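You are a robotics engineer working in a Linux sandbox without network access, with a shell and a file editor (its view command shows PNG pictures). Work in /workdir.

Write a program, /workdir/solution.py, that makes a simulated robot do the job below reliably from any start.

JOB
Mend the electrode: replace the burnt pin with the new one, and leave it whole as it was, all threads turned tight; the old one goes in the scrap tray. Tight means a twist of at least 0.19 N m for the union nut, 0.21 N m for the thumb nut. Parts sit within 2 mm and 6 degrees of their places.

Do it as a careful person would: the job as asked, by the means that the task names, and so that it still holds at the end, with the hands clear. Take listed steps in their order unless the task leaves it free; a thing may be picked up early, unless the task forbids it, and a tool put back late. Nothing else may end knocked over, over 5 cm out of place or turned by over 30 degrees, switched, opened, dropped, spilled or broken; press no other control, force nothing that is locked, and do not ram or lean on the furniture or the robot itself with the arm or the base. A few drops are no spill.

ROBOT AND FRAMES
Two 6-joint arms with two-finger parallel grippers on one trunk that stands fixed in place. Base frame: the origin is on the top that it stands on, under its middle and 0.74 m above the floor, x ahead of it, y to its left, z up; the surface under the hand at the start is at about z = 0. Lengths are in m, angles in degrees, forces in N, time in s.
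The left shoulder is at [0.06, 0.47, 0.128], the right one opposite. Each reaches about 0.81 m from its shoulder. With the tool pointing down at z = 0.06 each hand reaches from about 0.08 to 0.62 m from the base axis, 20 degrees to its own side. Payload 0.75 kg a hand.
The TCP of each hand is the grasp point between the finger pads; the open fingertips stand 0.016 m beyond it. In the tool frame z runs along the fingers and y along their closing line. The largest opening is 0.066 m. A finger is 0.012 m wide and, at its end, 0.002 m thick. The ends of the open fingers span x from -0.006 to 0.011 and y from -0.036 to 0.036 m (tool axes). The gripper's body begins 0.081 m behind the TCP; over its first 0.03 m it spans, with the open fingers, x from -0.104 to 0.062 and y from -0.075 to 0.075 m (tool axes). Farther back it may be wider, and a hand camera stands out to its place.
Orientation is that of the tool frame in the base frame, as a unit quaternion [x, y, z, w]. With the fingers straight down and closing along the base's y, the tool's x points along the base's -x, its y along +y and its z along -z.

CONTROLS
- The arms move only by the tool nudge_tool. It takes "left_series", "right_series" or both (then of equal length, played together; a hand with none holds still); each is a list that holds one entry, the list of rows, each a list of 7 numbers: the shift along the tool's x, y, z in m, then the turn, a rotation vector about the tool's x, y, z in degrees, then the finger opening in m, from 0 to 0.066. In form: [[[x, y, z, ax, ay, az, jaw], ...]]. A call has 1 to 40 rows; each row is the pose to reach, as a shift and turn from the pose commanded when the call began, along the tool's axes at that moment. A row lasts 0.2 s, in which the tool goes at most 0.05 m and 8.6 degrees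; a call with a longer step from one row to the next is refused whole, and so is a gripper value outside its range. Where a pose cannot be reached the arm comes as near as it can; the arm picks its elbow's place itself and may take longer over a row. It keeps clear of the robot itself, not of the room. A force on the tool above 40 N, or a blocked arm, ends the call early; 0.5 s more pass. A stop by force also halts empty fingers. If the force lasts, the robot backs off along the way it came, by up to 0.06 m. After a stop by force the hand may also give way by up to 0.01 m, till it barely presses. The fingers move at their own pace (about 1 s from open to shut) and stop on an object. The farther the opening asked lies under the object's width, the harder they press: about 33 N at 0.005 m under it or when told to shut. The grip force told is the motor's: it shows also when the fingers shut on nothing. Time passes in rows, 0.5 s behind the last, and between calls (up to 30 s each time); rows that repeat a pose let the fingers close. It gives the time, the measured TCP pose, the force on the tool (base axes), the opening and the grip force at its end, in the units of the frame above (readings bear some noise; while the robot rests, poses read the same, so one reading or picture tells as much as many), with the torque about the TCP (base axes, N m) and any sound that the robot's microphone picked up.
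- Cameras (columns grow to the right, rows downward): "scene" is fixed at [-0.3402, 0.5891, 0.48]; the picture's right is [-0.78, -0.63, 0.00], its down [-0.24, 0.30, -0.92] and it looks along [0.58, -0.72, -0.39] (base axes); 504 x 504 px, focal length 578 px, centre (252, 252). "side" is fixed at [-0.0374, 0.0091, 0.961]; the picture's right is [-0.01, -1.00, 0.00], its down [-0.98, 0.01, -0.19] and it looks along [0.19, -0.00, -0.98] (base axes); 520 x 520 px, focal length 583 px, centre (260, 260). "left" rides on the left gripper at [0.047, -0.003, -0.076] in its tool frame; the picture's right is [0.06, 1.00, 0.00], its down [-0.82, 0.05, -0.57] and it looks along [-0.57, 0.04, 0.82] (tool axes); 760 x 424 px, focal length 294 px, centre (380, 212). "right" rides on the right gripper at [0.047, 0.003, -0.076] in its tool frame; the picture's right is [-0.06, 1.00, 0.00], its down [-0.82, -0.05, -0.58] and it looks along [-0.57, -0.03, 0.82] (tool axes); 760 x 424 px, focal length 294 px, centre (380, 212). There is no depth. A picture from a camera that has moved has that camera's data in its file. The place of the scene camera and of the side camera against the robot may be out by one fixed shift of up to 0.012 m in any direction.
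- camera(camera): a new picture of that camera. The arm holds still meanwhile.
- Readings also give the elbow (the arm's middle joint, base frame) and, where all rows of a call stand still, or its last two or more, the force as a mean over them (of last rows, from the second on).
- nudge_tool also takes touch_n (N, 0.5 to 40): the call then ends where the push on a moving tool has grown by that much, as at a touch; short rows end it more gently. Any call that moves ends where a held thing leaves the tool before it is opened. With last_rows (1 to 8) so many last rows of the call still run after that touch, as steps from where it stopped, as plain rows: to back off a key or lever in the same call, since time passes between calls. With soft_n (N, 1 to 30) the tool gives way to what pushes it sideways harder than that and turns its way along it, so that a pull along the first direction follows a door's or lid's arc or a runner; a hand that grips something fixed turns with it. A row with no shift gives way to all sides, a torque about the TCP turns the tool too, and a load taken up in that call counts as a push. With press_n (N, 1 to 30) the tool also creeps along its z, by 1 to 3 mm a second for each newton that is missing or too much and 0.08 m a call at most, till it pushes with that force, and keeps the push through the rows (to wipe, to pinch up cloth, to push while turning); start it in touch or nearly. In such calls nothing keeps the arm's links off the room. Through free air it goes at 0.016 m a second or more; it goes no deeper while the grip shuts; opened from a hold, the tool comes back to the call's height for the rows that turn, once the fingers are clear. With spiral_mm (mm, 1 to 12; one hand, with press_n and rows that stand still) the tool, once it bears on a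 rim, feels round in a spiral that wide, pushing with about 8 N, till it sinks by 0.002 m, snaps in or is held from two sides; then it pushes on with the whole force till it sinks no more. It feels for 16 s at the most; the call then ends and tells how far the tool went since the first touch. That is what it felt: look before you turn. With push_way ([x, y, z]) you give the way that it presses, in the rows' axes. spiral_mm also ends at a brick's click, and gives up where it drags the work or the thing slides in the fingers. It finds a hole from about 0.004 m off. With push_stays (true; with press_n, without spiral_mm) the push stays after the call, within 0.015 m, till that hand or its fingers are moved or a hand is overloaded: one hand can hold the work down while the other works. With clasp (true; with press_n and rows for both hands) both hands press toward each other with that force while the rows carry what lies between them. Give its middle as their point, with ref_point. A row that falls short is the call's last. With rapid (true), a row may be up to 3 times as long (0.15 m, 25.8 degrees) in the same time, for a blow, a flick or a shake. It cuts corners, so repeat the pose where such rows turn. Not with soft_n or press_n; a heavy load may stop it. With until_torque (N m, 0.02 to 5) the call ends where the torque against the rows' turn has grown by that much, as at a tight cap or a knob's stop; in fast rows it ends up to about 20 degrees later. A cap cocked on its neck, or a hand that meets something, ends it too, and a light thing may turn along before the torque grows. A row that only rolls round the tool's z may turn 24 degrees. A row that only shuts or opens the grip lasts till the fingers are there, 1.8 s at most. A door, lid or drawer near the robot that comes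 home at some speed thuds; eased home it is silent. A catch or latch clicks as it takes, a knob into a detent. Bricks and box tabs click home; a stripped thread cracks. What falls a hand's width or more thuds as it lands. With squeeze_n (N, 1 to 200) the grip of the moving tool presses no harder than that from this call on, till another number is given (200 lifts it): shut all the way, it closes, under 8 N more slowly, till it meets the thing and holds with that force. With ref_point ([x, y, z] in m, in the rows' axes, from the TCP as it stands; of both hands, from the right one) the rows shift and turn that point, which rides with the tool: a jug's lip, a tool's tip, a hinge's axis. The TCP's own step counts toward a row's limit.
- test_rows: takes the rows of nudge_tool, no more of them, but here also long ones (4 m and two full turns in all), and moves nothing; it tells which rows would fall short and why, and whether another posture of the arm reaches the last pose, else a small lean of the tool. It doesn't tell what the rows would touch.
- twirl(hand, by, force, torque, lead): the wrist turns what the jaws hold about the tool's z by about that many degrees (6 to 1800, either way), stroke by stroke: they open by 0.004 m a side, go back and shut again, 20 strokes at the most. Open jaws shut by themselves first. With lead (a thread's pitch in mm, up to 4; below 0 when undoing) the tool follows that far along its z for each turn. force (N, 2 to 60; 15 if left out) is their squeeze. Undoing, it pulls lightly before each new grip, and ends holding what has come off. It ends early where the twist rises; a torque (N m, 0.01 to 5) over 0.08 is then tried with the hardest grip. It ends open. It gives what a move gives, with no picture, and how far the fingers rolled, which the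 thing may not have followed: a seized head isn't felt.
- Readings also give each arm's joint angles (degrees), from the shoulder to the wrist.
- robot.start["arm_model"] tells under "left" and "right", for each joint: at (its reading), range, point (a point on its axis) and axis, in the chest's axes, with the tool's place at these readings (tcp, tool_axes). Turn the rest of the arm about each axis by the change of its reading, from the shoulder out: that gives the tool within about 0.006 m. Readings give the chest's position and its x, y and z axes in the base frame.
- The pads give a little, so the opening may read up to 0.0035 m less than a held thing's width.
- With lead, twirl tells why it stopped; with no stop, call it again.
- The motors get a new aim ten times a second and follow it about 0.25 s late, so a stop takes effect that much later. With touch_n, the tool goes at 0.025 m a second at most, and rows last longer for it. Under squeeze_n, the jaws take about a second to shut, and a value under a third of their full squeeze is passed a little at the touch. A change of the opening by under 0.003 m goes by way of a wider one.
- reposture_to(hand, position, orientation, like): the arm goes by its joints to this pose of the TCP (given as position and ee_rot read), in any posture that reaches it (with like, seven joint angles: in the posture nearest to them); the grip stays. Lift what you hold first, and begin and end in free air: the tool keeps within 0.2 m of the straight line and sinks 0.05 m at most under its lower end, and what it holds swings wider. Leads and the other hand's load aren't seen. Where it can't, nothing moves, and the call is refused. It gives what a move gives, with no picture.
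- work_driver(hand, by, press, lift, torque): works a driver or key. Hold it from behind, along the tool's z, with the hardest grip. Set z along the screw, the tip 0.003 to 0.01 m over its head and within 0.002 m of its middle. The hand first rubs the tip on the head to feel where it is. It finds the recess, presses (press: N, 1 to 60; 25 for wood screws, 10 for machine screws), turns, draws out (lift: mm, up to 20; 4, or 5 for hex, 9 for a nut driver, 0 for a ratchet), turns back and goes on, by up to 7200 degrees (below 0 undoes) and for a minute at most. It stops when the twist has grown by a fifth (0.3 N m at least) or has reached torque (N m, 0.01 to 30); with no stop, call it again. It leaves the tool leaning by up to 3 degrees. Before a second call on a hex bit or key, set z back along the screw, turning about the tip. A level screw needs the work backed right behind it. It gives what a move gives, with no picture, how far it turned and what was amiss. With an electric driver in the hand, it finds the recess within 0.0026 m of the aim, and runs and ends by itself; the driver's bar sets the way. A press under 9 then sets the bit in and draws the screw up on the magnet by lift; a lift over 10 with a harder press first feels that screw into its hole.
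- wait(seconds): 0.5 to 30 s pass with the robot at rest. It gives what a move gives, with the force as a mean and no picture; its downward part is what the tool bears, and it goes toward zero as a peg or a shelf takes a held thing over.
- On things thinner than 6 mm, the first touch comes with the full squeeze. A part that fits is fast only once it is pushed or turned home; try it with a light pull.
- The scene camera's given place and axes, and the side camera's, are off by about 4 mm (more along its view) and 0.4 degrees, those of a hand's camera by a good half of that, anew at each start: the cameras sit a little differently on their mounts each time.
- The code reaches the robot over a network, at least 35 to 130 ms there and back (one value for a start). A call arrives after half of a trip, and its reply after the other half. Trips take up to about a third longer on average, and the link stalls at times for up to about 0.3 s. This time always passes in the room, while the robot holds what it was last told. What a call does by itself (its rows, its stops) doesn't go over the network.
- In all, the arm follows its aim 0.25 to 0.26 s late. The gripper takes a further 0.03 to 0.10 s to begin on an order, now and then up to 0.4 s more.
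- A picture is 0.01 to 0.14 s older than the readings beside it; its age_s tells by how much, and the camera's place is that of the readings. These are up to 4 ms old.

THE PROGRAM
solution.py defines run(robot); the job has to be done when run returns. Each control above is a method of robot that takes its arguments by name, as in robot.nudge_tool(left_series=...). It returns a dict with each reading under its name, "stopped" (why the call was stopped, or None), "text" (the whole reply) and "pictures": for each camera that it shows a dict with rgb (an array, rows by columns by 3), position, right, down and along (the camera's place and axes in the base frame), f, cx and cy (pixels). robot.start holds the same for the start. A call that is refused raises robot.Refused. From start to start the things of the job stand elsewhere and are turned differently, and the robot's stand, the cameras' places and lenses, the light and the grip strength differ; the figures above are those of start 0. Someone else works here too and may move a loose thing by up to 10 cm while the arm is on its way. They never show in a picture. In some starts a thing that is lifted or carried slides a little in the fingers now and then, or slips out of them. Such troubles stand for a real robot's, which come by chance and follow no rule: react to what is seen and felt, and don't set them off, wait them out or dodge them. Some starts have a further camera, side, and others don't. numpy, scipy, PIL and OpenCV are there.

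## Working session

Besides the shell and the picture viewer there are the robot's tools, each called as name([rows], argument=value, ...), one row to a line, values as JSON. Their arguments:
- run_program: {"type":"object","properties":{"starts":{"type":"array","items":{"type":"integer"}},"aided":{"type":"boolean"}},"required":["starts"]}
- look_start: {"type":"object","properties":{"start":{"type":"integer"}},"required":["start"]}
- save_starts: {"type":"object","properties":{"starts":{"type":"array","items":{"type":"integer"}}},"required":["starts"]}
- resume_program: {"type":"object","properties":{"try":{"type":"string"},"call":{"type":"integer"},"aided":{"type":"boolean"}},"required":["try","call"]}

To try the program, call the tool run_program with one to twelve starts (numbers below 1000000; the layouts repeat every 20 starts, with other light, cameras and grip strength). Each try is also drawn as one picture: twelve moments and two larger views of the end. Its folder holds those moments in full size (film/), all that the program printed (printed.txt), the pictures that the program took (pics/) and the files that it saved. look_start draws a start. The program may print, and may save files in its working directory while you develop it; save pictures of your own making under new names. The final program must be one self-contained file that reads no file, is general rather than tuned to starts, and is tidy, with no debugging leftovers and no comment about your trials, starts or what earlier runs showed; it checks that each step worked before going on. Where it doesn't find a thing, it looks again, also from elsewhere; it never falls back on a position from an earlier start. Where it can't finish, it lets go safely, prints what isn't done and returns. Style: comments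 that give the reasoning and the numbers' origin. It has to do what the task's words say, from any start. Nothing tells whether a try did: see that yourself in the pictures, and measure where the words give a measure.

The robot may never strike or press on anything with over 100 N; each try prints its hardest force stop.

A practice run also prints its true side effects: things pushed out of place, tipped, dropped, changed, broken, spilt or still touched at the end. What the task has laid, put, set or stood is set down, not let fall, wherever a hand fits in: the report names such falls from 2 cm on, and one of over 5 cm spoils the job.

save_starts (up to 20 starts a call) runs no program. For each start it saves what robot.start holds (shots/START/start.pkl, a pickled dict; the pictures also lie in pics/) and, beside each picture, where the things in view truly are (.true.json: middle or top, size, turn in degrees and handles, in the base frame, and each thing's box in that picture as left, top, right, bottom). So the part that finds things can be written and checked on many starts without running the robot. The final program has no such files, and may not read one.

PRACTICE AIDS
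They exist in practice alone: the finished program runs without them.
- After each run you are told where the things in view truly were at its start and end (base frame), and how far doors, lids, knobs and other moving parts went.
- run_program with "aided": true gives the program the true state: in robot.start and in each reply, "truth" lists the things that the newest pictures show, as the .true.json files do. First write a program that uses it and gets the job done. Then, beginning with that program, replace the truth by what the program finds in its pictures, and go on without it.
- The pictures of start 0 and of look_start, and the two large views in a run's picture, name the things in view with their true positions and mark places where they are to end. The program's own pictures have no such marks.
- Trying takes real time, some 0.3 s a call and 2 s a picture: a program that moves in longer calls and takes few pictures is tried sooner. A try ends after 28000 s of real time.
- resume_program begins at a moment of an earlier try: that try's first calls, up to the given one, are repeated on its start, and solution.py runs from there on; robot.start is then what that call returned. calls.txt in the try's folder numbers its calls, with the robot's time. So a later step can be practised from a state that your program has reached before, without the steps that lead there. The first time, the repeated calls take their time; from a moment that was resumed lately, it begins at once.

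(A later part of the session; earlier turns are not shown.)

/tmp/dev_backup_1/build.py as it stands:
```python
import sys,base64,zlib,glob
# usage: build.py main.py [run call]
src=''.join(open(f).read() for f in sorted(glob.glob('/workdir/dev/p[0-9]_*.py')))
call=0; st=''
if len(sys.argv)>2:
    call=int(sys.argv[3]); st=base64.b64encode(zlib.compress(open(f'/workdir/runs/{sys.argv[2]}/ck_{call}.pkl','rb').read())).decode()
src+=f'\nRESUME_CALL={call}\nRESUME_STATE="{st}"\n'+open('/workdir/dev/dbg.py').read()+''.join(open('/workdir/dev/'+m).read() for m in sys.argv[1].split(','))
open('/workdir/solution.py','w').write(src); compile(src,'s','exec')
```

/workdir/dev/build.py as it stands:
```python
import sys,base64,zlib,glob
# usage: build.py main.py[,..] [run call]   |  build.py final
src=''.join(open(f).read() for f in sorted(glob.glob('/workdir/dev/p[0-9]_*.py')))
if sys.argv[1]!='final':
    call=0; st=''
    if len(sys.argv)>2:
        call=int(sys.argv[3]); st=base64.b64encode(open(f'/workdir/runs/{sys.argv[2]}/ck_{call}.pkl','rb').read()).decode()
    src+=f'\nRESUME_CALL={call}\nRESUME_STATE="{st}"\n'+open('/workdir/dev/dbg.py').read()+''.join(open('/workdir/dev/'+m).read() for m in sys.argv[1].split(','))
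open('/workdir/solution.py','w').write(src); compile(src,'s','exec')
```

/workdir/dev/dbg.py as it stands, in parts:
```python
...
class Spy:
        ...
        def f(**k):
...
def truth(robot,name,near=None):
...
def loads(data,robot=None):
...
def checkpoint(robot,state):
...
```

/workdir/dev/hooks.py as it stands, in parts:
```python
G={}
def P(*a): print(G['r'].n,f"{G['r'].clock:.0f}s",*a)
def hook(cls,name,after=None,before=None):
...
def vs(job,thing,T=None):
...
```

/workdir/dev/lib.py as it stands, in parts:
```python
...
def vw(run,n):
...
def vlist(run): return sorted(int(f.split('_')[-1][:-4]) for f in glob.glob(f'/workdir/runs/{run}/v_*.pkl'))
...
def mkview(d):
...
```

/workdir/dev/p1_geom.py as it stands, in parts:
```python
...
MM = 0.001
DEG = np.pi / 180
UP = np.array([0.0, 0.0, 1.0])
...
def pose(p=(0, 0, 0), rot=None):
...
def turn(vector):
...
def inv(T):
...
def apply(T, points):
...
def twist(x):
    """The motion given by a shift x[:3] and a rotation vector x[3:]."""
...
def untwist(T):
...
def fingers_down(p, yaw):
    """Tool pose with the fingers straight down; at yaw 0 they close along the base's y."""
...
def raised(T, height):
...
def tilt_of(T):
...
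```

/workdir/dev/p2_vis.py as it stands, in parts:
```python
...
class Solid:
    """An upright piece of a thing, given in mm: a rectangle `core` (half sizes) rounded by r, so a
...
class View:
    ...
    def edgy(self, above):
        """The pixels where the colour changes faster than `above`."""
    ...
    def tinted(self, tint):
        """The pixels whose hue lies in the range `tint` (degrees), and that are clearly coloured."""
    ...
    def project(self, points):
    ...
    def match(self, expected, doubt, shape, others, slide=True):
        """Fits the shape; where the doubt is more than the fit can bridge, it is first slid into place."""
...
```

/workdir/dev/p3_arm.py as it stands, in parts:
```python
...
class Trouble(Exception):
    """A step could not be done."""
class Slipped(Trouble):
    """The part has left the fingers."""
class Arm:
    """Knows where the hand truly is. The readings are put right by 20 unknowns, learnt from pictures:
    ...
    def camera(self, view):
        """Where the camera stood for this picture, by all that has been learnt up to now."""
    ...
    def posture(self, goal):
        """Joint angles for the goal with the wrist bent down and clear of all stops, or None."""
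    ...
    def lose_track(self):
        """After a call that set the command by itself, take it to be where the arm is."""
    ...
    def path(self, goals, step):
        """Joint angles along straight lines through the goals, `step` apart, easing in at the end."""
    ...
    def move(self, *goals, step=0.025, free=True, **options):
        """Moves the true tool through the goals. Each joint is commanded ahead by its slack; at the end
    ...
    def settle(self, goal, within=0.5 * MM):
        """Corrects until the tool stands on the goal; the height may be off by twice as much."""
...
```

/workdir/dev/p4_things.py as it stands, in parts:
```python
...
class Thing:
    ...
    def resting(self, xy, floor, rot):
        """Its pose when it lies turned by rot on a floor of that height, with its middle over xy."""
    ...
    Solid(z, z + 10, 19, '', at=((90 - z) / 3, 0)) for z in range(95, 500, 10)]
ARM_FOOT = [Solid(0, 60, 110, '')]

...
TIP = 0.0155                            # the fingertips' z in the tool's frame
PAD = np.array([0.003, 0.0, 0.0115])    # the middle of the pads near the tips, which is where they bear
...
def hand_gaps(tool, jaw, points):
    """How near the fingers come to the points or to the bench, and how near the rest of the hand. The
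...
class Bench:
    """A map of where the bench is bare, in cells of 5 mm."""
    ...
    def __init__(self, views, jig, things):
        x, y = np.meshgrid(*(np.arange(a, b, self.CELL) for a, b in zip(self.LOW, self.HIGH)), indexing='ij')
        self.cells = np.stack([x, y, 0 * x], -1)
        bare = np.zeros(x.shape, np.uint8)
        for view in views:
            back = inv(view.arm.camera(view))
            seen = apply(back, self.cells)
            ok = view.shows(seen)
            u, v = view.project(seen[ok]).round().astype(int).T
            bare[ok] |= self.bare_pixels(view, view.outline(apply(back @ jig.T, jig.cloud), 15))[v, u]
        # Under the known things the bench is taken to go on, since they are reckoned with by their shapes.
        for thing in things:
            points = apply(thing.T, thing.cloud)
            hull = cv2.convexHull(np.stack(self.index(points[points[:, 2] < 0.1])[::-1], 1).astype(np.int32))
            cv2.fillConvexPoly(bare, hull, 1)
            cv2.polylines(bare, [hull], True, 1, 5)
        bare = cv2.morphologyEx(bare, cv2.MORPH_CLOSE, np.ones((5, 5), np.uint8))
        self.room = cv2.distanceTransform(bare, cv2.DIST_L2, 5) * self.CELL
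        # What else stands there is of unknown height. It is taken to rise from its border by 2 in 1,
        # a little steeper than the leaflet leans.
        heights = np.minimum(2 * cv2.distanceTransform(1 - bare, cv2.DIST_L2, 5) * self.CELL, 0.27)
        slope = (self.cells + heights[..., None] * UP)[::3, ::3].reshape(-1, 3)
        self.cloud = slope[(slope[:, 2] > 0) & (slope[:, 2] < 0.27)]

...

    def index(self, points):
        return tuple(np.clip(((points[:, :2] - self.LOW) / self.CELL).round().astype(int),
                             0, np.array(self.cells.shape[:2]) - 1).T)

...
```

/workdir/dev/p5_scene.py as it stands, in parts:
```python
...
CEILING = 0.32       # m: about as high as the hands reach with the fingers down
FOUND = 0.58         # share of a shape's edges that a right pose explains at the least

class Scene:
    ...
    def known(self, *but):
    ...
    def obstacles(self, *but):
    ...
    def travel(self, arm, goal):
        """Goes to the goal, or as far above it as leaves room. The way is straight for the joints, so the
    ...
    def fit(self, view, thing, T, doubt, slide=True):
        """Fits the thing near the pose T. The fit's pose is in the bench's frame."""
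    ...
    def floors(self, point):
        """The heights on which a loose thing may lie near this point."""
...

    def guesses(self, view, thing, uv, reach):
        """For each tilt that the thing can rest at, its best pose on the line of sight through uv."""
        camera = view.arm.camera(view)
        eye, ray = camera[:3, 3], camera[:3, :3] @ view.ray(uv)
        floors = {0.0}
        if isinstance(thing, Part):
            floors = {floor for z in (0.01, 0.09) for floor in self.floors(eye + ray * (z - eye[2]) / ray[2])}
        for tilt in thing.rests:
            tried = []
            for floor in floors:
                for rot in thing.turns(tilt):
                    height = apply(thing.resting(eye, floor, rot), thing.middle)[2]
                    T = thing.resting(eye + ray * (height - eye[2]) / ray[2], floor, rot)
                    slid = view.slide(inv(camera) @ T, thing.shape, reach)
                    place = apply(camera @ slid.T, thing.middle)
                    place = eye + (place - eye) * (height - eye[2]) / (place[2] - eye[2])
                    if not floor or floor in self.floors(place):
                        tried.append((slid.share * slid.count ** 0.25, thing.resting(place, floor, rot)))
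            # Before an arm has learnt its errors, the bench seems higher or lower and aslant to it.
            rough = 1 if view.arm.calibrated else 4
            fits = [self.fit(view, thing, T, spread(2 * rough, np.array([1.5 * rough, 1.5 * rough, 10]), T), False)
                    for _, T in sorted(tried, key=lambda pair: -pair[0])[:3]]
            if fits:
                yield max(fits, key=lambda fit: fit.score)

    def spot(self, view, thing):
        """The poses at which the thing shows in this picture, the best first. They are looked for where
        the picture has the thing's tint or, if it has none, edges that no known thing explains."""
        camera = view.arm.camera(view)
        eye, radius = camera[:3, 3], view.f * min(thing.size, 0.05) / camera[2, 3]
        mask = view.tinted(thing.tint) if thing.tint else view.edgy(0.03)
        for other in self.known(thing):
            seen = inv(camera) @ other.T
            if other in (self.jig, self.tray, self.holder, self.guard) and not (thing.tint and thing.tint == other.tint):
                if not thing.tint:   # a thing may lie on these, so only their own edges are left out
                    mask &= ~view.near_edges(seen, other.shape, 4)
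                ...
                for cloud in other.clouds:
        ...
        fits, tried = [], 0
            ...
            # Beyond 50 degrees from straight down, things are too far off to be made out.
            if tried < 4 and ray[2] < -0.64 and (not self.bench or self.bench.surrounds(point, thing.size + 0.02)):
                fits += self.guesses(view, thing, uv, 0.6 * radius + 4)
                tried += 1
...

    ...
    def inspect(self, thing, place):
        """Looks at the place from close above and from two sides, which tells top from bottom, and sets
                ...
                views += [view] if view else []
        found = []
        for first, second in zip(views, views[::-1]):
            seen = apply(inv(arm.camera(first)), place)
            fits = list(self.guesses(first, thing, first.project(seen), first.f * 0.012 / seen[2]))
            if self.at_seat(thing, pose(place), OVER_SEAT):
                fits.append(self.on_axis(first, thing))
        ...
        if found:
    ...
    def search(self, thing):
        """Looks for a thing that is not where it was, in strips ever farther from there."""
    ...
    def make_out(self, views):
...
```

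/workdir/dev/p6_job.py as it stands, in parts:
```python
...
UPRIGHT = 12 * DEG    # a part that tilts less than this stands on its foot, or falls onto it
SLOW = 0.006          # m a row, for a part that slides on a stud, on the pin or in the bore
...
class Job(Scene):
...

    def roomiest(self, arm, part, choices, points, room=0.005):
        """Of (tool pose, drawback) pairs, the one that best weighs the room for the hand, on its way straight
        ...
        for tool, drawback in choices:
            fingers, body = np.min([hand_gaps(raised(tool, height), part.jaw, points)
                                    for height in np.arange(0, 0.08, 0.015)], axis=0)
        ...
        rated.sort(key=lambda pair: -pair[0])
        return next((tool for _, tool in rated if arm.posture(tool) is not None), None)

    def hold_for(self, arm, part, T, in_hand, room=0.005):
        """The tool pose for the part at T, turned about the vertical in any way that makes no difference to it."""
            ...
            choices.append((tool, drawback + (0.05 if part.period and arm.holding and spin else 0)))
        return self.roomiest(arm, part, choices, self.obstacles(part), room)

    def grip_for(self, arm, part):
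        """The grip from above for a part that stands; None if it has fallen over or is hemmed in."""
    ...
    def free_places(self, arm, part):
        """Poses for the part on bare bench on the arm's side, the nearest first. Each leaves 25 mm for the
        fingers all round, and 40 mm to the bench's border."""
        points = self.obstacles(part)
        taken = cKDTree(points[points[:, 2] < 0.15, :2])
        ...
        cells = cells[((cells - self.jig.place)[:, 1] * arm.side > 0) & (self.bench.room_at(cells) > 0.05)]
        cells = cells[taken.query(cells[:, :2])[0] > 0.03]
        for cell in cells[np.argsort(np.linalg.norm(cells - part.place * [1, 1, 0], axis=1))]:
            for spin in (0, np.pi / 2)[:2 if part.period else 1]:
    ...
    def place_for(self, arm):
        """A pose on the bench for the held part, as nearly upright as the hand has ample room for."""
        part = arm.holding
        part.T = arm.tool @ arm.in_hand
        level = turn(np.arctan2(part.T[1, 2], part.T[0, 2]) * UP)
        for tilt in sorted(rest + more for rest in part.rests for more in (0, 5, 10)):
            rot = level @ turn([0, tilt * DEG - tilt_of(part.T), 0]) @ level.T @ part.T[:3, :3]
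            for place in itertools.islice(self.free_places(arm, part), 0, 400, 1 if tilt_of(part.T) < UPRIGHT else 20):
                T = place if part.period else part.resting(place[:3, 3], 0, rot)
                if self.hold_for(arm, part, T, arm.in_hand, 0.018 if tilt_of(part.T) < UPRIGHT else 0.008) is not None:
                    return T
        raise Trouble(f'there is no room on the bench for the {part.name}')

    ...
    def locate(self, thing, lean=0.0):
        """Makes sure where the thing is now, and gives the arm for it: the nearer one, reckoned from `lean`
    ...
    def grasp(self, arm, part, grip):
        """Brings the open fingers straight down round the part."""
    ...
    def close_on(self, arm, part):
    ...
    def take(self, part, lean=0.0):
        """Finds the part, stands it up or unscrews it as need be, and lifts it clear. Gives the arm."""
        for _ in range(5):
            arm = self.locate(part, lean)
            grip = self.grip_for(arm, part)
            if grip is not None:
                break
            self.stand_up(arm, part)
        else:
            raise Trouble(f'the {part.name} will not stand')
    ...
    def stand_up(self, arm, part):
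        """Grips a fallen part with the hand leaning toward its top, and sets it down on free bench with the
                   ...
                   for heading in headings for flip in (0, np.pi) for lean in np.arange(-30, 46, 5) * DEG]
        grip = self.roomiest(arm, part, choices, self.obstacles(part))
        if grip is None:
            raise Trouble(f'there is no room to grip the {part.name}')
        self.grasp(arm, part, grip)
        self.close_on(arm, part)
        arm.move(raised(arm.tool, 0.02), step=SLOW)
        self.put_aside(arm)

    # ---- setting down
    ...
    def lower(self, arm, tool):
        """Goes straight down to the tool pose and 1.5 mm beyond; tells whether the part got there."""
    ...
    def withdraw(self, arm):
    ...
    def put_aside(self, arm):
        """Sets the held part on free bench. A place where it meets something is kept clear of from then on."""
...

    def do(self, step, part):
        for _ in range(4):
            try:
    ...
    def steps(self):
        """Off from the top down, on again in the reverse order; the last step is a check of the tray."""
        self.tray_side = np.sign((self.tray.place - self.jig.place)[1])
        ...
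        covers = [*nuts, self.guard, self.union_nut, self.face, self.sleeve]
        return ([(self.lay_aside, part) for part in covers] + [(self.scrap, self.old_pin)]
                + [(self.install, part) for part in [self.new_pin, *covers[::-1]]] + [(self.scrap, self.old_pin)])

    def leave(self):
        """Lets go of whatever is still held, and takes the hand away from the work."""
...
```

```bash
cd /workdir; python3 - <<'E'
import re
def sub(f,a,b):
    s=open(f).read(); assert s.count(a)==1,(f,a,s.count(a)); open(f,'w').write(s.replace(a,b))
p4,p5,p6='dev/p4_things.py','dev/p5_scene.py','dev/p6_job.py'
sub(p4,"ARM_FOOT = [Solid(0, 60, 110, '')]","ARM_FOOT = [Solid(0, 60, 110, ''), Solid(60, 200, 75, '')]   # with the shoulder on it")
sub(p4,"""        self.room = cv2.distanceTransform(bare, cv2.DIST_L2, 5) * self.CELL
""","""        self.room = cv2.distanceTransform(bare, cv2.DIST_L2, 5) * self.CELL
        # What is wider than 75 mm, half as much again as the holder, is the leaflet or lies beyond the bench.
        disc = cv2.getStructuringElement(cv2.MORPH_ELLIPSE, (15, 15))
        self.foreign = cv2.dilate(cv2.morphologyEx(1 - bare, cv2.MORPH_OPEN, disc), np.ones((3, 3)))
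""")
sub(p4,"""    def index(self, points):""","""    def foreign_pixels(self, view):
        \"\"\"The pixels that show the leaflet's foot or what lies beyond the bench.\"\"\"
        back = inv(view.arm.camera(view))
        to_camera = np.c_[back[:3, [1, 0]] * self.CELL, apply(back, np.r_[self.LOW, 0])]
        lens = np.c_[view.f * np.eye(3)[:, :2], [*view.centre, 1]]
        return cv2.warpPerspective(self.foreign, lens @ to_camera, view.blind.shape[::-1], borderValue=1) > 0

    def index(self, points):""")
sub(p5,"""        mask = view.tinted(thing.tint) if thing.tint else view.edgy(0.03)
""","""        mask = view.tinted(thing.tint) if thing.tint else view.edgy(0.03) & ~self.bench.foreign_pixels(view)
""")
sub(p5,"""    def guesses(self, view, thing, uv, reach):
        \"\"\"For each tilt that the thing can rest at, its best pose on the line of sight through uv.\"\"\"""",
"""    def possible(self, thing, T):
        \"\"\"A pin or a thumb nut can't be where its twin is, nor the tray or the holder on another thing.\"\"\"
        place = apply(T, thing.middle)
        if not isinstance(thing, Part):
            return len(self.floors(place)) == 1
        return not any(other.shape is thing.shape and np.linalg.norm(other.place - place) < 0.01
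                       for other in self.known(thing))

    def guesses(self, view, thing, uv, reach, tilts):
        \"\"\"For each of the tilts, the thing's best pose on the line of sight through uv.\"\"\"""")
sub(p5,"        for tilt in thing.rests:\n            tried = []","        for tilt in tilts:\n            tried = []")
sub(p5,"""            if fits:
                yield max(fits, key=lambda fit: fit.score)""","""            fits = [fit for fit in fits if self.possible(thing, fit.T)]
            if fits:
                yield max(fits, key=lambda fit: fit.score)""")
sub(p5,"fits += self.guesses(view, thing, uv, 0.6 * radius + 4)","fits += self.guesses(view, thing, uv, 0.6 * radius + 4, thing.rests)")
sub(p5,"if tried < 4 and","if tried < 6 and")
sub(p5,"""            fits = list(self.guesses(first, thing, first.project(seen), first.f * 0.012 / seen[2]))
""","""            fits = list(self.guesses(first, thing, first.project(seen), first.f * 0.012 / seen[2], tilts))
""")
sub(p5,"""        found = []
        for first, second in zip(views, views[::-1]):""","""        found, tilts = [], thing.rests + (LEANING if isinstance(thing, Part) else ())
        for first, second in zip(views, views[::-1]):""")
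sub(p5,"FOUND = 0.58 ","LEANING = (22, 68, 115, 155)   # tilts in degrees between those of rest, for a part that leans on something\nFOUND = 0.58 ")
E
cat > dev/o5.py <<'E'
# offline: survey on all dumps
import sys; sys.path.insert(0,'/workdir/dev')
from lib import *
from multiprocessing import Pool
def one(run):
    job,_,_=loads(open(f'/workdir/runs/{run}/ck_15.pkl','rb').read())
    views=[]
    for n in vlist(run)[:6]:
        d=vw(run,n); w=mkview(d); w.arm=[a for a in job.arms if a.name==d['arm']][0]; w.q=d['q']; w.n=n; views.append(w)
    job.holder.T=None; job.new_pin.T=None; job.tray.T=None
    ok=job.make_out(views)
    s=f"{run} {ok} {apply(d['base'],job.new_pin.place)*1000 if ok else ''} {apply(d['base'],job.tray.place)*1000}"
    job.holder.T=None; job.new_pin.T=None; job.bench=Bench(views,job.jig,job.known())
    for w in views:
        s+=' |'+' '.join(f"{apply(d['base']@f.T,job.holder.middle)[:2].round(2)*100}{f.share:.2f}/{f.count}" for f in job.spot(w,job.holder)[:2])
    return s
runs=[f.split('/')[-2] for f in sorted(glob.glob('/workdir/runs/0[12]*/ck_15.pkl')) if f.split('/')[-2][:3] in('018','019','021')]
with Pool(6) as p:
    for s in p.map(one,runs): print(s)
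E
nproc; time python3 dev/o5.py
```

```text
2multiprocessing.pool.RemoteTraceback: 
"""
Traceback (most recent call last):
  File "/workdir/dev/o5.py", line 12, in one
    s=f"{run} {ok} {apply(d['base'],job.new_pin.place)*1000 if ok else ''} {apply(d['base'],job.tray.place)*1000}"
                    ~~~~~^^^^^^^^^^^^^^^^^^^^^^^^^^^^^
  File "<string>", line 33, in apply
TypeError: 'NoneType' object is not subscriptable
"""

The above exception was the direct cause of the following exception:

Traceback (most recent call last):
  File "/workdir/dev/o5.py", line 19, in <module>
    for s in p.map(one,runs): print(s)
             ~~~~~^^^^^^^^^^
TypeError: 'NoneType' object is not subscriptable

real	0m27.066s
user	0m51.040s
sys	0m2.293s
```

```bash
cd /workdir; sed -i "s/    job.holder.T=None; job.new_pin.T=None; job.tray.T=None/    d['base']=inv(job.trunk.T); job.holder.T=None; job.new_pin.T=None; job.tray.T=None/; s/Pool(6)/Pool(2)/" dev/o5.py; export OMP_NUM_THREADS=1; time python3 dev/o5.py
```

```text
018_start1 True [ 38.  192.4  36.8] [  38.2 -261.    13.7] |[ 4. 19.]0.64/61 |[ 4. 19.]0.74/94 |[ 4. 19.]0.86/43 | | |[ 4. 19.]0.77/73
018_start12 True [ 40.7 192.9  37.1] [  40.1 -260.9   13.4] |[ 4. 19.]0.60/55 |[ 4. 19.]0.73/94 | | | |[ 4. 19.]0.77/73
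018_start14 True [ 218.2 -188.5   36.9] [157.4 159.2  13.9] | | |[ 22. -19.]0.79/73 |[ 22. -19.]0.75/85 |[ 22. -19.]0.80/94 |[ 22. -19.]0.82/28 [3. 1.]0.61/30
018_start2 True [ 210.8 -189.9   37.2] [209.1 264.7  13.6] | | |[ 21. -19.]0.78/73 |[ 21. -19.]0.76/85 |[ 21. -19.]0.81/94 |[ 21. -19.]0.78/43
018_start5 True [ 93.9 192.1  36.9] [  96.3 -260.6   13.7] |[ 9. 19.]0.76/84 |[ 9. 19.]0.76/94 | | | |[ 9. 19.]0.74/72
018_start9 True [ 207.9 -193.7   36.8] [213.3 259.   13.6] | | |[ 21. -19.]0.79/73 [45. 23.]0.57/33 |[ 21. -19.]0.78/85 |[ 21. -19.]0.80/94 |[ 21. -19.]0.81/57
019_start10 True [ 219.7 -190.1   36.9] [217.7 263.   13.2] | | |[ 22. -19.]0.81/73 |[ 22. -19.]0.73/85 [3. 1.]0.62/20 |[ 22. -19.]0.72/94 [3. 2.]0.58/29 |[ 22. -19.]0.56/28
019_start15 True [ 215.5 -189.    36.9] [152.4 159.7  13.5] | | |[ 21. -19.]0.77/73 |[ 21. -19.]0.74/85 [ 3. -0.]0.58/23 |[ 22. -19.]0.79/94 [ 3. -0.]0.53/31 |[ 21. -19.]0.77/45
019_start17 True [ 47.9 191.2  37.2] [  48.3 -265.4   13.4] |[ 5. 19.]0.71/69 |[ 5. 19.]0.78/94 | | | |[ 5. 19.]0.78/73
019_start3 True [ 214.6 -187.4   37.1] [206.8 265.9  13.7] | | |[ 21. -18.]0.79/73 |[ 21. -19.]0.75/85 |[ 21. -19.]0.79/94 |[ 21. -19.]0.78/50
019_start4 True [ 215.7 -188.9   36.3] [210.4 265.9  13.5] | | |[ 22. -19.]0.78/73 |[ 22. -19.]0.77/85 |[ 22. -19.]0.80/94 [3. 1.]0.56/28 |[ 22. -19.]0.77/59 [3. 0.]0.55/32
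019_start8 True [ 95.7 192.3  37. ] [  96.6 -261.6   13.5] |[10. 19.]0.78/84 |[10. 19.]0.82/94 |[10. 19.]0.88/32 | | |[10. 19.]0.76/72
021_start11 True [ 218.5 -191.9   36.7] [220.  262.2  14. ] | | |[ 22. -19.]0.76/73 |[ 22. -19.]0.78/85 [3. 2.]0.61/20 |[ 22. -19.]0.78/94 [3. 2.]0.60/29 |[ 22. -19.]0.78/38
021_start113 True [ 208.2 -194.5   37.4] [210.6 259.   13.2] | | |[ 21. -19.]0.80/67 |[ 21. -19.]0.75/85 |[ 21. -19.]0.80/94 |[ 21. -19.]0.50/34
021_start16 True [ 212.6 -197.6   36.7] [219.6 256.3  13.6] | | |[ 21. -20.]0.77/73 |[ 21. -20.]0.73/85 [3. 0.]0.58/18 |[ 21. -20.]0.76/94 [3. 0.]0.58/28 |[ 21. -20.]0.86/40
021_start18 True [ 214.7 -194.6   36.8] [215.7 260.6  13.1] | | |[ 21. -19.]0.80/73 |[ 21. -19.]0.74/85 |[ 21. -19.]0.75/94 |[ 22. -19.]0.53/37
021_start19 True [ 211.1 -195.7   36.4] [216.9 258.3  13.6] | | |[ 21. -19.]0.80/73 |[ 21. -19.]0.75/85 [ 3. -1.]0.52/25 |[ 21. -20.]0.83/94 [ 3. -0.]0.55/31 |[ 21. -20.]0.84/61
021_start33 True [ 208.6 -192.7   37.3] [212.4 258.7  13.2] | | |[ 21. -19.]0.82/73 |[ 21. -20.]0.72/85 [ 3. -1.]0.55/28 |[ 21. -20.]0.65/94 |
real	0m37.032s
user	1m11.774s
sys	0m0.735s
```

```bash
cd /workdir; cat > dev/o6.py <<'E'
# offline: every inspect of the given runs again
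import sys,re,time; sys.path.insert(0,'/workdir/dev')
from lib import *
from multiprocessing import Pool
def one(a):
    run,n,name,place,old=a
    job,_,_=loads(open(f'/workdir/runs/{run}/ck_15.pkl','rb').read())
    ns=[k for k in vlist(run) if k<=n][-2:]
    views=[]
    for k in ns:
        d=vw(run,k); w=mkview(d); w.arm=[x for x in job.arms if x.name==d['arm']][0]; w.q=d['q']; views.append(w)
    w.arm.errors=d['errors']
    for t,(nm,T) in zip(job.things,d['things']): t.T=T
    thing=[t for t in job.things if t.name==name and t.T is None][0]
    it=iter(views); job.look_down=lambda *a:next(it)
    t0=time.time(); ok=job.inspect(thing,apply(inv(d['base']),place*MM))
    class R: truth=d['truth']
    s=f'{run} {n} {name} {ok} {time.time()-t0:.1f}s '
    p=apply(d['base'],thing.place) if ok else place*MM
    t=truth(R,name,p)
    if ok: s+=f"tilt {tilt_of(thing.T)/DEG:.0f} "
    if t: s+=f"true {t['tilt']} err {(p-t['centre'])*1000}"
    return s+' | old '+old
jobs=[]
for f in sorted(glob.glob(f'/workdir/runs/{sys.argv[1]}*/dev.txt')):
    for l in open(f):
        m=re.search(r'SEARCH (.*) at',l)
        if m: name=m[1]
        m=re.match(r'(\d+) \d+s inspect (\w+) \[(.*?)\](.*)',l)
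        if m:
            o=re.search(r'tilt (\S+)',m[4]); jobs.append((f.split('/')[-2],int(m[1]),name,np.array(m[3].split(),float),o[1] if o else m[2]))
with Pool(2) as p:
    for s in p.map(one,jobs): print(s)
E
export OMP_NUM_THREADS=1; time python3 dev/o6.py 019
```

```text
019_start10 60 thumb nut True 2.7s tilt 90 true 90 err [-0.4  1.3  1.1] | old 89.5
019_start10 79 thumb nut True 1.7s tilt 1 true 0 err [-1.1  0.5  0.6] | old 0.8
019_start10 139 thumb nut False 3.9s true 0 err [ -74. -197.   82.] | old False
019_start10 167 thumb nut True 1.8s tilt 47 true 48 err [-3.2  1.9  2.2] | old 46.8
019_start15 61 thumb nut False 3.9s true 0 err [  0. 116.   0.] | old False
019_start15 67 thumb nut True 1.9s tilt 178 true 180 err [-0.   0.5  0.2] | old 178.3
019_start17 62 thumb nut True 5.1s tilt 146 true 145 err [-0.7 -0.4 -0.3] | old 8.4
019_start17 70 thumb nut True 5.2s tilt 146 true 145 err [-0.5 -0.3 -0.4] | old 9.1
019_start17 78 thumb nut True 4.8s tilt 146 true 145 err [-0.9 -0.4 -0.3] | old 34.2
019_start17 157 thumb nut True 3.9s tilt 0 true 0 err [ 0.5 -0.6  0.2] | old 0.2
019_start17 187 spatter guard False 6.1s true 0 err [-140.    40.    71.8] | old False
019_start17 194 spatter guard True 4.8s tilt 2 true 0 err [-0.3 -1.1 -1.3] | old 1.6
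019_start17 253 union nut True 6.3s tilt 27 true 29 err [ 0.2 -0.5  0. ] | old 13.2
019_start17 278 union nut True 5.3s tilt 30 true 31 err [ 0.7 -0.1  0.6] | old False
019_start3 64 thumb nut True 3.9s tilt 179 true 180 err [-0.5 -0.7  1.7] | old 178.3
019_start4 65 thumb nut False 4.3s true 180 err [-78. -66.  82.] | old False
019_start4 71 thumb nut True 2.9s tilt 179 true 180 err [0.4 0.9 0.9] | old 179.0
019_start4 123 thumb nut True 4.5s tilt 90 true 90 err [-0.1  0.4  0.6] | old 89.8
019_start4 146 thumb nut True 2.9s tilt 1 true 0 err [-0.3 -0.1  0.7] | old 1.3
019_start8 59 thumb nut True 2.0s tilt 89 true 90 err [-0.4 -0.  -0.3] | old 88.8
019_start8 131 thumb nut True 4.0s tilt 180 true 180 err [-0.   0.2  1. ] | old 179.9
019_start8 158 thumb nut True 4.4s tilt 89 true 90 err [0.1 0.9 0.1] | old 89.5
019_start8 179 thumb nut True 3.1s tilt 1 true 0 err [-0.4 -0.3  0.3] | old 0.6
019_start8 212 spatter guard True 5.2s tilt 1 true 0 err [-0.   0.4 -1.1] | old 0.5
real	0m51.878s
user	1m34.867s
sys	0m0.710s
```

```bash
cd /workdir; python3 - <<'E'
def sub(f,a,b):
    s=open(f).read(); assert s.count(a)==1,(f,a,s.count(a)); open(f,'w').write(s.replace(a,b))
p4,p5,p6='dev/p4_things.py','dev/p5_scene.py','dev/p6_job.py'
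sub(p6,"def roomiest(self, arm, part, choices, points, room=0.005):","def roomiest(self, arm, jaw, choices, points, room=0.005):")
sub(p6,"hand_gaps(raised(tool, height), part.jaw, points)","hand_gaps(raised(tool, height), jaw, points)")
sub(p6,"""        return next((tool for _, tool in rated if arm.posture(tool) is not None), None)""",
"""        return next((tool for _, tool in rated
                     if all(arm.posture(raised(tool, height)) is not None for height in (0, 0.1))), None)""")
sub(p6,"self.roomiest(arm, part, choices, self.obstacles(part), room)","self.roomiest(arm, part.jaw, choices, self.obstacles(part), room)")
sub(p6,'''        """Poses for the part on bare bench on the arm's side, the nearest first. Each leaves 25 mm for the
        fingers all round, and 40 mm to the bench's border."""''','''        """Poses for the part on bare bench on the arm's side, the nearest first. Each leaves 25 mm for the
        fingers all round, and 40 mm to the bench's border. A fallen part may roll, and needs room for a
        leaning hand, so places with 80 mm round them come first."""''')
sub(p6,'''        cells = cells[taken.query(cells[:, :2])[0] > 0.03]
        for cell in cells[np.argsort(np.linalg.norm(cells - part.place * [1, 1, 0], axis=1))]:''',
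'''        room = taken.query(cells[:, :2])[0]
        cost = np.linalg.norm(cells - part.place * [1, 1, 0], axis=1)
        if tilt_of(part.T) > UPRIGHT:
            cost += 5 * np.maximum(0.08 - room, 0)
        for cell in cells[room > 0.03][np.argsort(cost[room > 0.03])]:''')
sub(p6,'''        """A pose on the bench for the held part, as nearly upright as the hand has ample room for."""
        part = arm.holding
        part.T = arm.tool @ arm.in_hand
        level = turn(np.arctan2(part.T[1, 2], part.T[0, 2]) * UP)
        for tilt in sorted(rest + more for rest in part.rests for more in (0, 5, 10)):
            rot = level @ turn([0, tilt * DEG - tilt_of(part.T), 0]) @ level.T @ part.T[:3, :3]
            for place in itertools.islice(self.free_places(arm, part), 0, 400, 1 if tilt_of(part.T) < UPRIGHT else 20):
                T = place if part.period else part.resting(place[:3, 3], 0, rot)
                if self.hold_for(arm, part, T, arm.in_hand, 0.018 if tilt_of(part.T) < UPRIGHT else 0.008) is not None:
                    return T
''','''        """A pose on the bench for the held part, as nearly upright as the hand has ample room for. From
        there a squat part tips on toward its foot by itself."""
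        part = arm.holding
        part.T = arm.tool @ arm.in_hand
        held, level = tilt_of(part.T), turn(np.arctan2(part.T[1, 2], part.T[0, 2]) * UP)
        places = list(itertools.islice(self.free_places(arm, part), 0, 300, 1 if held < UPRIGHT else 20))
        for tilt in np.arange(max(held - 95 * DEG, 0), max(held, UPRIGHT), 4 * DEG):
            rot = level @ turn([0, tilt - held, 0]) @ level.T @ part.T[:3, :3]
            for place in places:
                T = place if part.period else part.resting(place[:3, 3], 0, rot)
                if self.hold_for(arm, part, T, arm.in_hand, 0.018 if held < UPRIGHT else 0.008) is not None:
                    return T
''')
sub(p6,'''        for _ in range(5):
            arm = self.locate(part, lean)
            grip = self.grip_for(arm, part)
            if grip is not None:
                break
            self.stand_up(arm, part)
''','''        for _ in range(7):
            arm = self.locate(part, lean)
            grip = self.grip_for(arm, part)
            if grip is not None:
                break
            part.astray = True   # whatever comes of it, it has to be looked at afresh
            self.stand_up(arm, part)
''')
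sub(p6,'''        grip = self.roomiest(arm, part, choices, self.obstacles(part))
        if grip is None:
            raise Trouble(f'there is no room to grip the {part.name}')
        self.grasp(arm, part, grip)
        self.close_on(arm, part)
        arm.move(raised(arm.tool, 0.02), step=SLOW)
        self.put_aside(arm)
''','''        grip = self.roomiest(arm, part.jaw, choices, self.obstacles(part))
        if grip is None:
            self.drag_out(arm, part)
        else:
            self.grasp(arm, part, grip)
            self.close_on(arm, part)
            arm.move(raised(arm.tool, 0.02), step=SLOW)
            self.put_aside(arm)

    def drag_out(self, arm, part):
        """Draws a part that the fingers can't get round 30 mm toward open bench, with their shut tips on its
        top or in its hole."""
        points, outline = self.obstacles(part), apply(part.T, part.cloud)
        taken = cKDTree(points[(points[:, 2] > outline[:, 2].min() + 0.003) & (points[:, 2] < 0.15), :2])
        way = max((0.03 * turn(a * UP)[0] for a in np.arange(16) * np.pi / 8), key=lambda way: sum(
            np.minimum(taken.query((outline + share * way)[:, :2])[0], 0.03).mean() for share in (0.3, 1)))
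        top = np.r_[part.place[:2], outline[np.linalg.norm((outline - part.place)[:, :2], axis=1) < 0.025, 2].max()]
        tool = self.roomiest(arm, 0, [(fingers_down(top, yaw) @ pose([-PAD[0], 0, -TIP]), 0)
                                      for yaw in np.arange(12) * np.pi / 6], points)
        if tool is None:
            raise Trouble(f'the fingers have no room to get at the {part.name}')
        arm.jaw = 0
        self.travel(arm, raised(tool, 0.02))
        arm.settle(raised(tool, 0.01), MM)
        self.lower(arm, raised(tool, -0.004))
        arm.move(pose(way) @ arm.tool, step=0.003, free=False, press_n=4)
        arm.lose_track()
        self.withdraw(arm)
''')
sub(p6,'''        """Off from the top down, on again in the reverse order; the last step is a check of the tray."""''',
'''        """Off from the top down, on again in the reverse order. The first step makes sure of the new pin
        before anything is taken apart, and the last is a check of the tray."""''')
sub(p6,'''        return ([(self.lay_aside, part) for part in covers] + [(self.scrap, self.old_pin)]
                + [(self.install, part) for part in [self.new_pin, *covers[::-1]]] + [(self.scrap, self.old_pin)])''',
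'''        return [(self.locate, self.new_pin), *((self.lay_aside, part) for part in covers), (self.scrap, self.old_pin),
                *((self.install, part) for part in [self.new_pin, *covers[::-1]]), (self.scrap, self.old_pin)]''')
sub(p6,"    def do(self, step, part):\n        for _ in range(4):","    def do(self, step, part):\n        for _ in range(5):")
E
cat > dev/t_drop.py <<'E'
# dev: drop parts early in a lift
_rng=np.random.default_rng(int(time.time()*1000)%100000); G['drop']=None
_move=Arm.move
def _drop(s):
    G['drop']=None
    P('DROP',vs(G['job'],s.holding,s.tool@s.in_hand))
    s.jaw=0; w=min(s.opening+0.008,0.066)
    s.take(s.robot.nudge_tool(**{s.name+'_series':[[[0,0,0,0,0,0,w]]*2+[[0,0,0,0,0,0,0]]*2]}))
    raise Slipped('dropped '+s.holding.name)
def _mv(s,*goals,**k):
    if G['drop'] and s.holding:
        z=G['z0']+G['drop']; last=s.tool
        for i,g in enumerate(goals):
            if g[2,3]>z:
                sh=np.clip((z-last[2,3])/(g[2,3]-last[2,3]+1e-9),0.05,1)
                _move(s,*goals[:i],last@twist(sh*untwist(inv(last)@g)),**k); _drop(s)
            last=g
    return _move(s,*goals,**k)
Arm.move=_mv
hook(Job,'close_on',lambda s,r,b,arm,part:G.update(z0=arm.tool[2,3]))
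hook(Job,'stand_up',lambda s,r,b,arm,part:P('stood',vs(s,part)),lambda s,arm,part:P('STAND_UP',vs(s,part)))
hook(Job,'drag_out',None,lambda s,arm,part:P('DRAG',vs(s,part)))
def main(robot,job,first):
    for k,(name,part) in enumerate(job.plan):
        if k<first: continue
        checkpoint(robot,(job,k,G.get('jig'))); P('=====',k,name,part.name)
        chance=0.25 if part.name=='thumb nut' else 1 if 'pin' in part.name else 0.6
        G['drop']=_rng.uniform(0.03,0.06) if _rng.random()<chance else None
        job.do(getattr(job,name),part)
    job.leave(); P('DONE')
E
python3 dev/build.py hooks.py,t_drop.py
```

```text
(no output)
```

run_program(starts=[33,28,37,35], aided=true)

```text
start 33: the program ran to its end; ended at 885 s after 360 calls; force stops 3, the hardest at 58 N; side effects: none; picture: runs/022_start33/film.png
truly, at the start (base frame, m): new pin middle [0.21, -0.19, 0.037], turned -90.0 degrees; copper electrode face middle [0.15, 0.0, 0.074], turned -90.0 degrees; spatter guard middle [0.15, 0.0, 0.077], turned -90.0 degrees; union nut middle [0.15, 0.0, 0.061], turned -90.0 degrees; thumb nut middle [0.15, 0.058, 0.091], turned -90.0 degrees; thumb nut middle [0.15, -0.058, 0.091], turned -90.0 degrees; burnt pin middle [0.15, 0.0, 0.073], turned -90.0 degrees; scrap tray top [0.21, 0.26, 0.004], turned -87.0 degrees; leaflet middle [0.358, -0.111, 0.133], turned -97.0 degrees; scrap tray middle [0.21, 0.26, 0.014], turned -87.0 degrees
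truly, at the end (base frame, m): new pin middle [0.202, -0.129, 0.007], turned -39.0 degrees; insulating sleeve middle [0.129, -0.163, 0.012], turned -90.0 degrees; copper electrode face middle [0.167, -0.13, 0.014], turned -118.0 degrees; spatter guard middle [0.029, -0.168, 0.005], turned -90.0 degrees; union nut middle [0.185, -0.351, 0.009], turned -31.0 degrees; thumb nut middle [0.184, 0.136, 0.009], turned -140.0 degrees; thumb nut middle [0.096, -0.128, 0.009], turned -80.0 degrees; burnt pin middle [0.209, 0.26, 0.037], turned -97.0 degrees; scrap tray top [0.21, 0.26, 0.004], turned -87.0 degrees; leaflet middle [0.358, -0.111, 0.133], turned -97.0 degrees; scrap tray middle [0.21, 0.26, 0.014], turned -87.0 degrees
5 retries; 10 searches; TypeError: 'NoneType' object is not subscriptable | real 965 cpu 99

start 28: the program ran to its end; ended at 891 s after 356 calls; force stops 1, the hardest at 45 N; side effects: nut electrode leaflet is still touched; picture: runs/022_start28/film.png
truly, at the start (base frame, m): new pin middle [0.09, 0.19, 0.037], turned 90.0 degrees; copper electrode face middle [0.15, 0.0, 0.074], turned 90.0 degrees; spatter guard middle [0.15, 0.0, 0.077], turned 90.0 degrees; union nut middle [0.15, 0.0, 0.061], turned 90.0 degrees; thumb nut middle [0.15, -0.058, 0.091], turned 90.0 degrees; thumb nut middle [0.15, 0.058, 0.091], turned 90.0 degrees; burnt pin middle [0.15, 0.0, 0.073], turned 90.0 degrees; scrap tray top [0.09, -0.26, 0.004], turned 93.0 degrees; scrap tray middle [0.09, -0.26, 0.014], turned 93.0 degrees
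truly, at the end (base frame, m): new pin middle [-0.038, 0.24, 0.007], turned -62.0 degrees; insulating sleeve middle [0.239, 0.126, 0.012], turned 89.0 degrees; copper electrode face middle [0.131, 0.131, 0.014], turned 60.0 degrees; spatter guard middle [0.255, 0.015, 0.005], turned 90.0 degrees; union nut middle [0.05, 0.106, 0.009], turned -81.0 degrees; thumb nut middle [0.179, -0.138, 0.009], turned -20.0 degrees; thumb nut middle [0.19, 0.139, 0.009], turned 40.0 degrees; burnt pin middle [0.089, -0.263, 0.037], turned 93.0 degrees; scrap tray top [0.09, -0.26, 0.004], turned 93.0 degrees; leaflet middle [-0.125, -0.069, 0.154], turned 74.0 degrees; scrap tray middle [0.09, -0.26, 0.014], turned 93.0 degrees
4 retries; 5 searches; TypeError: 'NoneType' object is not subscriptable | real 982 cpu 95

start 37: the program ran to its end; ended at 1292 s after 497 calls; force stops 0; side effects: none; picture: runs/022_start37/film.png
truly, at the start (base frame, m): new pin middle [0.04, 0.19, 0.037], turned 90.0 degrees; copper electrode face middle [0.1, 0.0, 0.074], turned 90.0 degrees; spatter guard middle [0.1, 0.0, 0.077], turned 90.0 degrees; union nut middle [0.1, 0.0, 0.061], turned 90.0 degrees; thumb nut middle [0.1, -0.058, 0.091], turned 90.0 degrees; thumb nut middle [0.1, 0.058, 0.091], turned 90.0 degrees; burnt pin middle [0.1, 0.0, 0.073], turned 90.0 degrees; scrap tray top [0.04, -0.26, 0.004], turned 93.0 degrees; scrap tray middle [0.04, -0.26, 0.014], turned 93.0 degrees
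truly, at the end (base frame, m): new pin middle [-0.105, 0.149, 0.007], turned 38.0 degrees; insulating sleeve middle [0.171, 0.119, 0.012], turned 75.0 degrees; copper electrode face middle [0.112, 0.19, 0.014], turned 78.0 degrees; spatter guard middle [0.211, 0.01, 0.005], turned 90.0 degrees; union nut middle [0.014, 0.119, 0.009], turned -52.0 degrees; thumb nut middle [0.132, -0.14, 0.009], turned -18.0 degrees; thumb nut middle [0.132, 0.141, 0.009], turned 49.0 degrees; burnt pin middle [0.04, -0.261, 0.037], turned -24.0 degrees; scrap tray top [0.04, -0.26, 0.004], turned 93.0 degrees; scrap tray middle [0.04, -0.26, 0.014], turned 93.0 degrees; leaflet middle [-0.202, -0.12, 0.133], turned 79.0 degrees
8 retries; 17 searches; <run_path>.Trouble: gave up on the new pin | real 1425 cpu 189

start 35: the program ran to its end; ended at 1127 s after 399 calls; force stops 0; side effects: none; picture: runs/022_start35/film.png
truly, at the start (base frame, m): new pin middle [0.21, -0.19, 0.037], turned -90.0 degrees; copper electrode face middle [0.15, 0.0, 0.074], turned -90.0 degrees; spatter guard middle [0.15, 0.0, 0.077], turned -90.0 degrees; union nut middle [0.15, 0.0, 0.061], turned -90.0 degrees; thumb nut middle [0.15, 0.058, 0.091], turned -90.0 degrees; thumb nut middle [0.15, -0.058, 0.091], turned -90.0 degrees; burnt pin middle [0.15, 0.0, 0.073], turned -90.0 degrees; scrap tray top [0.152, 0.156, 0.004], turned -14.0 degrees; leaflet middle [0.461, -0.028, 0.133], turned -75.0 degrees; scrap tray middle [0.152, 0.156, 0.014], turned -14.0 degrees
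truly, at the end (base frame, m): new pin middle [0.21, -0.19, 0.037], turned -90.0 degrees; insulating sleeve middle [0.222, -0.126, 0.012], turned -83.0 degrees; copper electrode face middle [0.173, -0.126, 0.014], turned -119.0 degrees; spatter guard middle [0.263, -0.025, 0.005], turned -90.0 degrees; union nut middle [0.055, -0.107, 0.009], turned -67.0 degrees; thumb nut middle [0.243, 0.091, 0.009], turned -175.0 degrees; thumb nut middle [0.114, -0.138, 0.009], turned 40.0 degrees; burnt pin middle [0.141, 0.046, 0.019], turned 87.0 degrees; scrap tray top [0.152, 0.156, 0.004], turned -14.0 degrees; scrap tray middle [0.152, 0.156, 0.014], turned -14.0 degrees; leaflet middle [0.461, -0.028, 0.133], turned -75.0 degrees
9 retries; 16 searches; <run_path>.Trouble: gave up on the burnt pin | real 1191 cpu 138
```

```bash
cd /workdir; for r in 33 28; do echo "## $r"; grep -E "=====|STAND|stood|closed|STOPPED|again|DROP|DRAG|inspect|SEARCH|TEXT" runs/022_start$r/dev.txt | cut -c1-175 | awk '/===== 8/{p=1} p' ; tail -14 runs/022_start$r/dev.txt | grep -E "line|Error" | cut -c1-150; done
```

```text
## 33
292 713s ===== 8 install new pin
298 728s closed right new pin 8.8 yaw 60 lean 0 belly [ 2.3  0.  21. ]
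300 732s DROP new pin at [ 209.4 -190.2   85.8] tilt 0.5 err [ 0.4  0.8 -1.2] true tilt 0 yaw -90.0
dropped new pin; trying again
303 739s SEARCH new pin at [ 209.5 -190.1   85.8] tilt 0.4 err [  7.5 -61.1  78.8] true tilt 94 yaw -39.0
309 752s inspect True [161.7  -4.   33. ] new pin at [158.9   8.2  29.4] tilt 157.3 err [-43.1 137.2  22.4] true tilt 94 yaw -39.0
311 758s STAND_UP new pin at [159.4   8.3  29.9] tilt 157.3 err [-42.6 137.3  22.9] true tilt 94 yaw -39.0
311 758s DRAG new pin at [159.4   8.3  29.9] tilt 157.3 err [-42.6 137.3  22.9] true tilt 94 yaw -39.0
315 STOPPED stopped in row 3 (right hand): the force on the tool changed by as much as was asked; the 
317 775s stood new pin at [159.4   8.3  29.9] tilt 157.3 err [-42.6 137.3  22.9] true tilt 94 yaw -39.0
317 775s SEARCH new pin at [159.4   8.3  29.9] tilt 157.3 err [-42.6 137.3  22.9] true tilt 94 yaw -39.0
321 783s inspect True [150.  -0.  73.] new pin at [157.5   1.4  36.8] tilt 161.7 err [-44.5 130.4  29.8] true tilt 94 yaw -39.0
323 789s SEARCH new pin at [157.5   1.4  36.8] tilt 161.7 err [-44.5 130.4  29.8] true tilt 94 yaw -39.0
327 799s inspect True [150.  -0.  73.] new pin at [156.4  -3.9  35.1] tilt 163.8 err [-45.6 125.1  28.1] true tilt 94 yaw -39.0
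329 805s STAND_UP new pin at [158.1  -5.   34.6] tilt 163.9 err [-43.9 124.   27.6] true tilt 94 yaw -39.0
329 805s DRAG new pin at [158.1  -5.   34.6] tilt 163.9 err [-43.9 124.   27.6] true tilt 94 yaw -39.0
335 823s stood new pin at [158.1  -5.   34.6] tilt 163.9 err [-43.9 124.   27.6] true tilt 94 yaw -39.0
335 823s SEARCH new pin at [158.1  -5.   34.6] tilt 163.9 err [-43.9 124.   27.6] true tilt 94 yaw -39.0
339 830s inspect True [150.  -0.  73.] new pin at [157.9   0.8  35.8] tilt 161.7 err [-44.1 129.8  28.8] true tilt 94 yaw -39.0
341 836s STAND_UP new pin at [159.4  -0.4  35.4] tilt 161.9 err [-42.6 128.6  28.4] true tilt 94 yaw -39.0
341 836s DRAG new pin at [159.4  -0.4  35.4] tilt 161.9 err [-42.6 128.6  28.4] true tilt 94 yaw -39.0
346 852s stood new pin at [159.4  -0.4  35.4] tilt 161.9 err [-42.6 128.6  28.4] true tilt 94 yaw -39.0
346 852s SEARCH new pin at [159.4  -0.4  35.4] tilt 161.9 err [-42.6 128.6  28.4] true tilt 94 yaw -39.0
350 860s inspect True [150.  -0.  73.] new pin at [157.4   1.5  36.4] tilt 161.9 err [-44.6 130.5  29.4] true tilt 94 yaw -39.0
352 866s STAND_UP new pin at [159.4  -0.1  35.7] tilt 162.0 err [-42.6 128.9  28.7] true tilt 94 yaw -39.0
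352 866s DRAG new pin at [159.4  -0.1  35.7] tilt 162.0 err [-42.6 128.9  28.7] true tilt 94 yaw -39.0
358 STOPPED stopped in row 6 (right hand): the force on the tool passed its limit at 58 N (the reading
358 883s stood new pin at [159.4  -0.1  35.7] tilt 162.0 err [-42.6 128.9  28.7] true tilt 94 yaw -39.0
358 883s SEARCH new pin at [159.4  -0.1  35.7] tilt 162.0 err [-42.6 128.9  28.7] true tilt 94 yaw -39.0
359 STOPPED stopped in row 2 (right hand): the force on the tool passed its limit at 40 N (the reading
the right arm was stopped on its way: stopped in row 2 (right hand): the force on the tool passed its limit at 40 N (the readings are from after the stop); the commanded pose 
360 STOPPED stopped in row 3 (right hand): the force on the tool passed its limit at 40 N (the reading
  File "solution.py", line 1351, in take
  File "solution.py", line 1318, in locate
  File "solution.py", line 707, in place
  File "solution.py", line 33, in apply
TypeError: 'NoneType' object is not subscriptable
## 28
258 610s ===== 8 install new pin
263 622s closed left new pin 8.8 yaw 0 lean 0 belly [ 3.  -0.  20.3]
265 627s DROP new pin at [ 90.4 191.8  82.2] tilt 0.5 err [ 0.4 -0.2 -0.8] true tilt 1 yaw 90.0
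dropped new pin; trying again
268 632s SEARCH new pin at [ 90.5 191.7  82.3] tilt 0.5 err [-1.5 42.7 68.3] true tilt 113 yaw -9.0
274 643s inspect True [138.4   0.7  43. ] new pin at [150.  -12.   33.7] tilt 156.4 err [  58.  -161.    19.7] true tilt 113 yaw -9.0
277 657s SEARCH new pin at [150.  -12.   33.7] tilt 156.4 err [  58.  -161.    19.7] true tilt 113 yaw -9.0
282 671s inspect True [150.  -0.  73.] new pin at [151.4  -8.5  40.3] tilt 158.9 err [  59.4 -157.5   26.3] true tilt 113 yaw -9.0
284 677s STAND_UP new pin at [152.3  -8.5  39. ] tilt 159.2 err [  60.3 -157.5   25. ] true tilt 113 yaw -9.0
284 677s DRAG new pin at [152.3  -8.5  39. ] tilt 159.2 err [  60.3 -157.5   25. ] true tilt 113 yaw -9.0
289 693s stood new pin at [152.3  -8.5  39. ] tilt 159.2 err [  60.3 -157.5   25. ] true tilt 113 yaw -9.0
289 693s SEARCH new pin at [152.3  -8.5  39. ] tilt 159.2 err [  60.3 -157.5   25. ] true tilt 113 yaw -9.0
293 700s inspect False [150.  -0.  73.] 
302 729s inspect False [ 104.4 -200.2    5.3] 
309 753s inspect True [ 95.4 159.3   6.5] new pin at [ 92.7 148.2  14. ] tilt 113.9 err [ 0.7 -0.8 -0. ] true tilt 113 yaw -9.0
311 760s STAND_UP new pin at [ 92.6 148.   12.9] tilt 114.6 err [ 0.6 -1.  -1.1] true tilt 113 yaw -9.0
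315 773s closed left new pin 8.7 yaw 79 lean 20 belly [ 3.1  0.  12.1]
322 797s stood new pin at [-32.9 240.3  27.8] tilt 47.3 err [ 5.1  0.3 20.8] true tilt 94 yaw -62.0
322 797s SEARCH new pin at [-32.9 240.3  27.8] tilt 47.3 err [ 5.1  0.3 20.8] true tilt 94 yaw -62.0
328 808s inspect False [-65.1 426.7   6.1] 
334 825s inspect False [-40.4 241.2   7.1] 
350 868s inspect False [150.2  65.8  33.3] 
355 STOPPED stopped in row 16 (left hand): the force on the tool passed its limit at 45 N (the reading
the left arm was stopped on its way: stopped in row 16 (left hand): the force on the tool passed its limit at 45 N (the readings are from after the stop); the commanded pose i
  File "solution.py", line 1351, in take
  File "solution.py", line 1318, in locate
  File "solution.py", line 707, in place
  File "solution.py", line 33, in apply
TypeError: 'NoneType' object is not subscriptable
```

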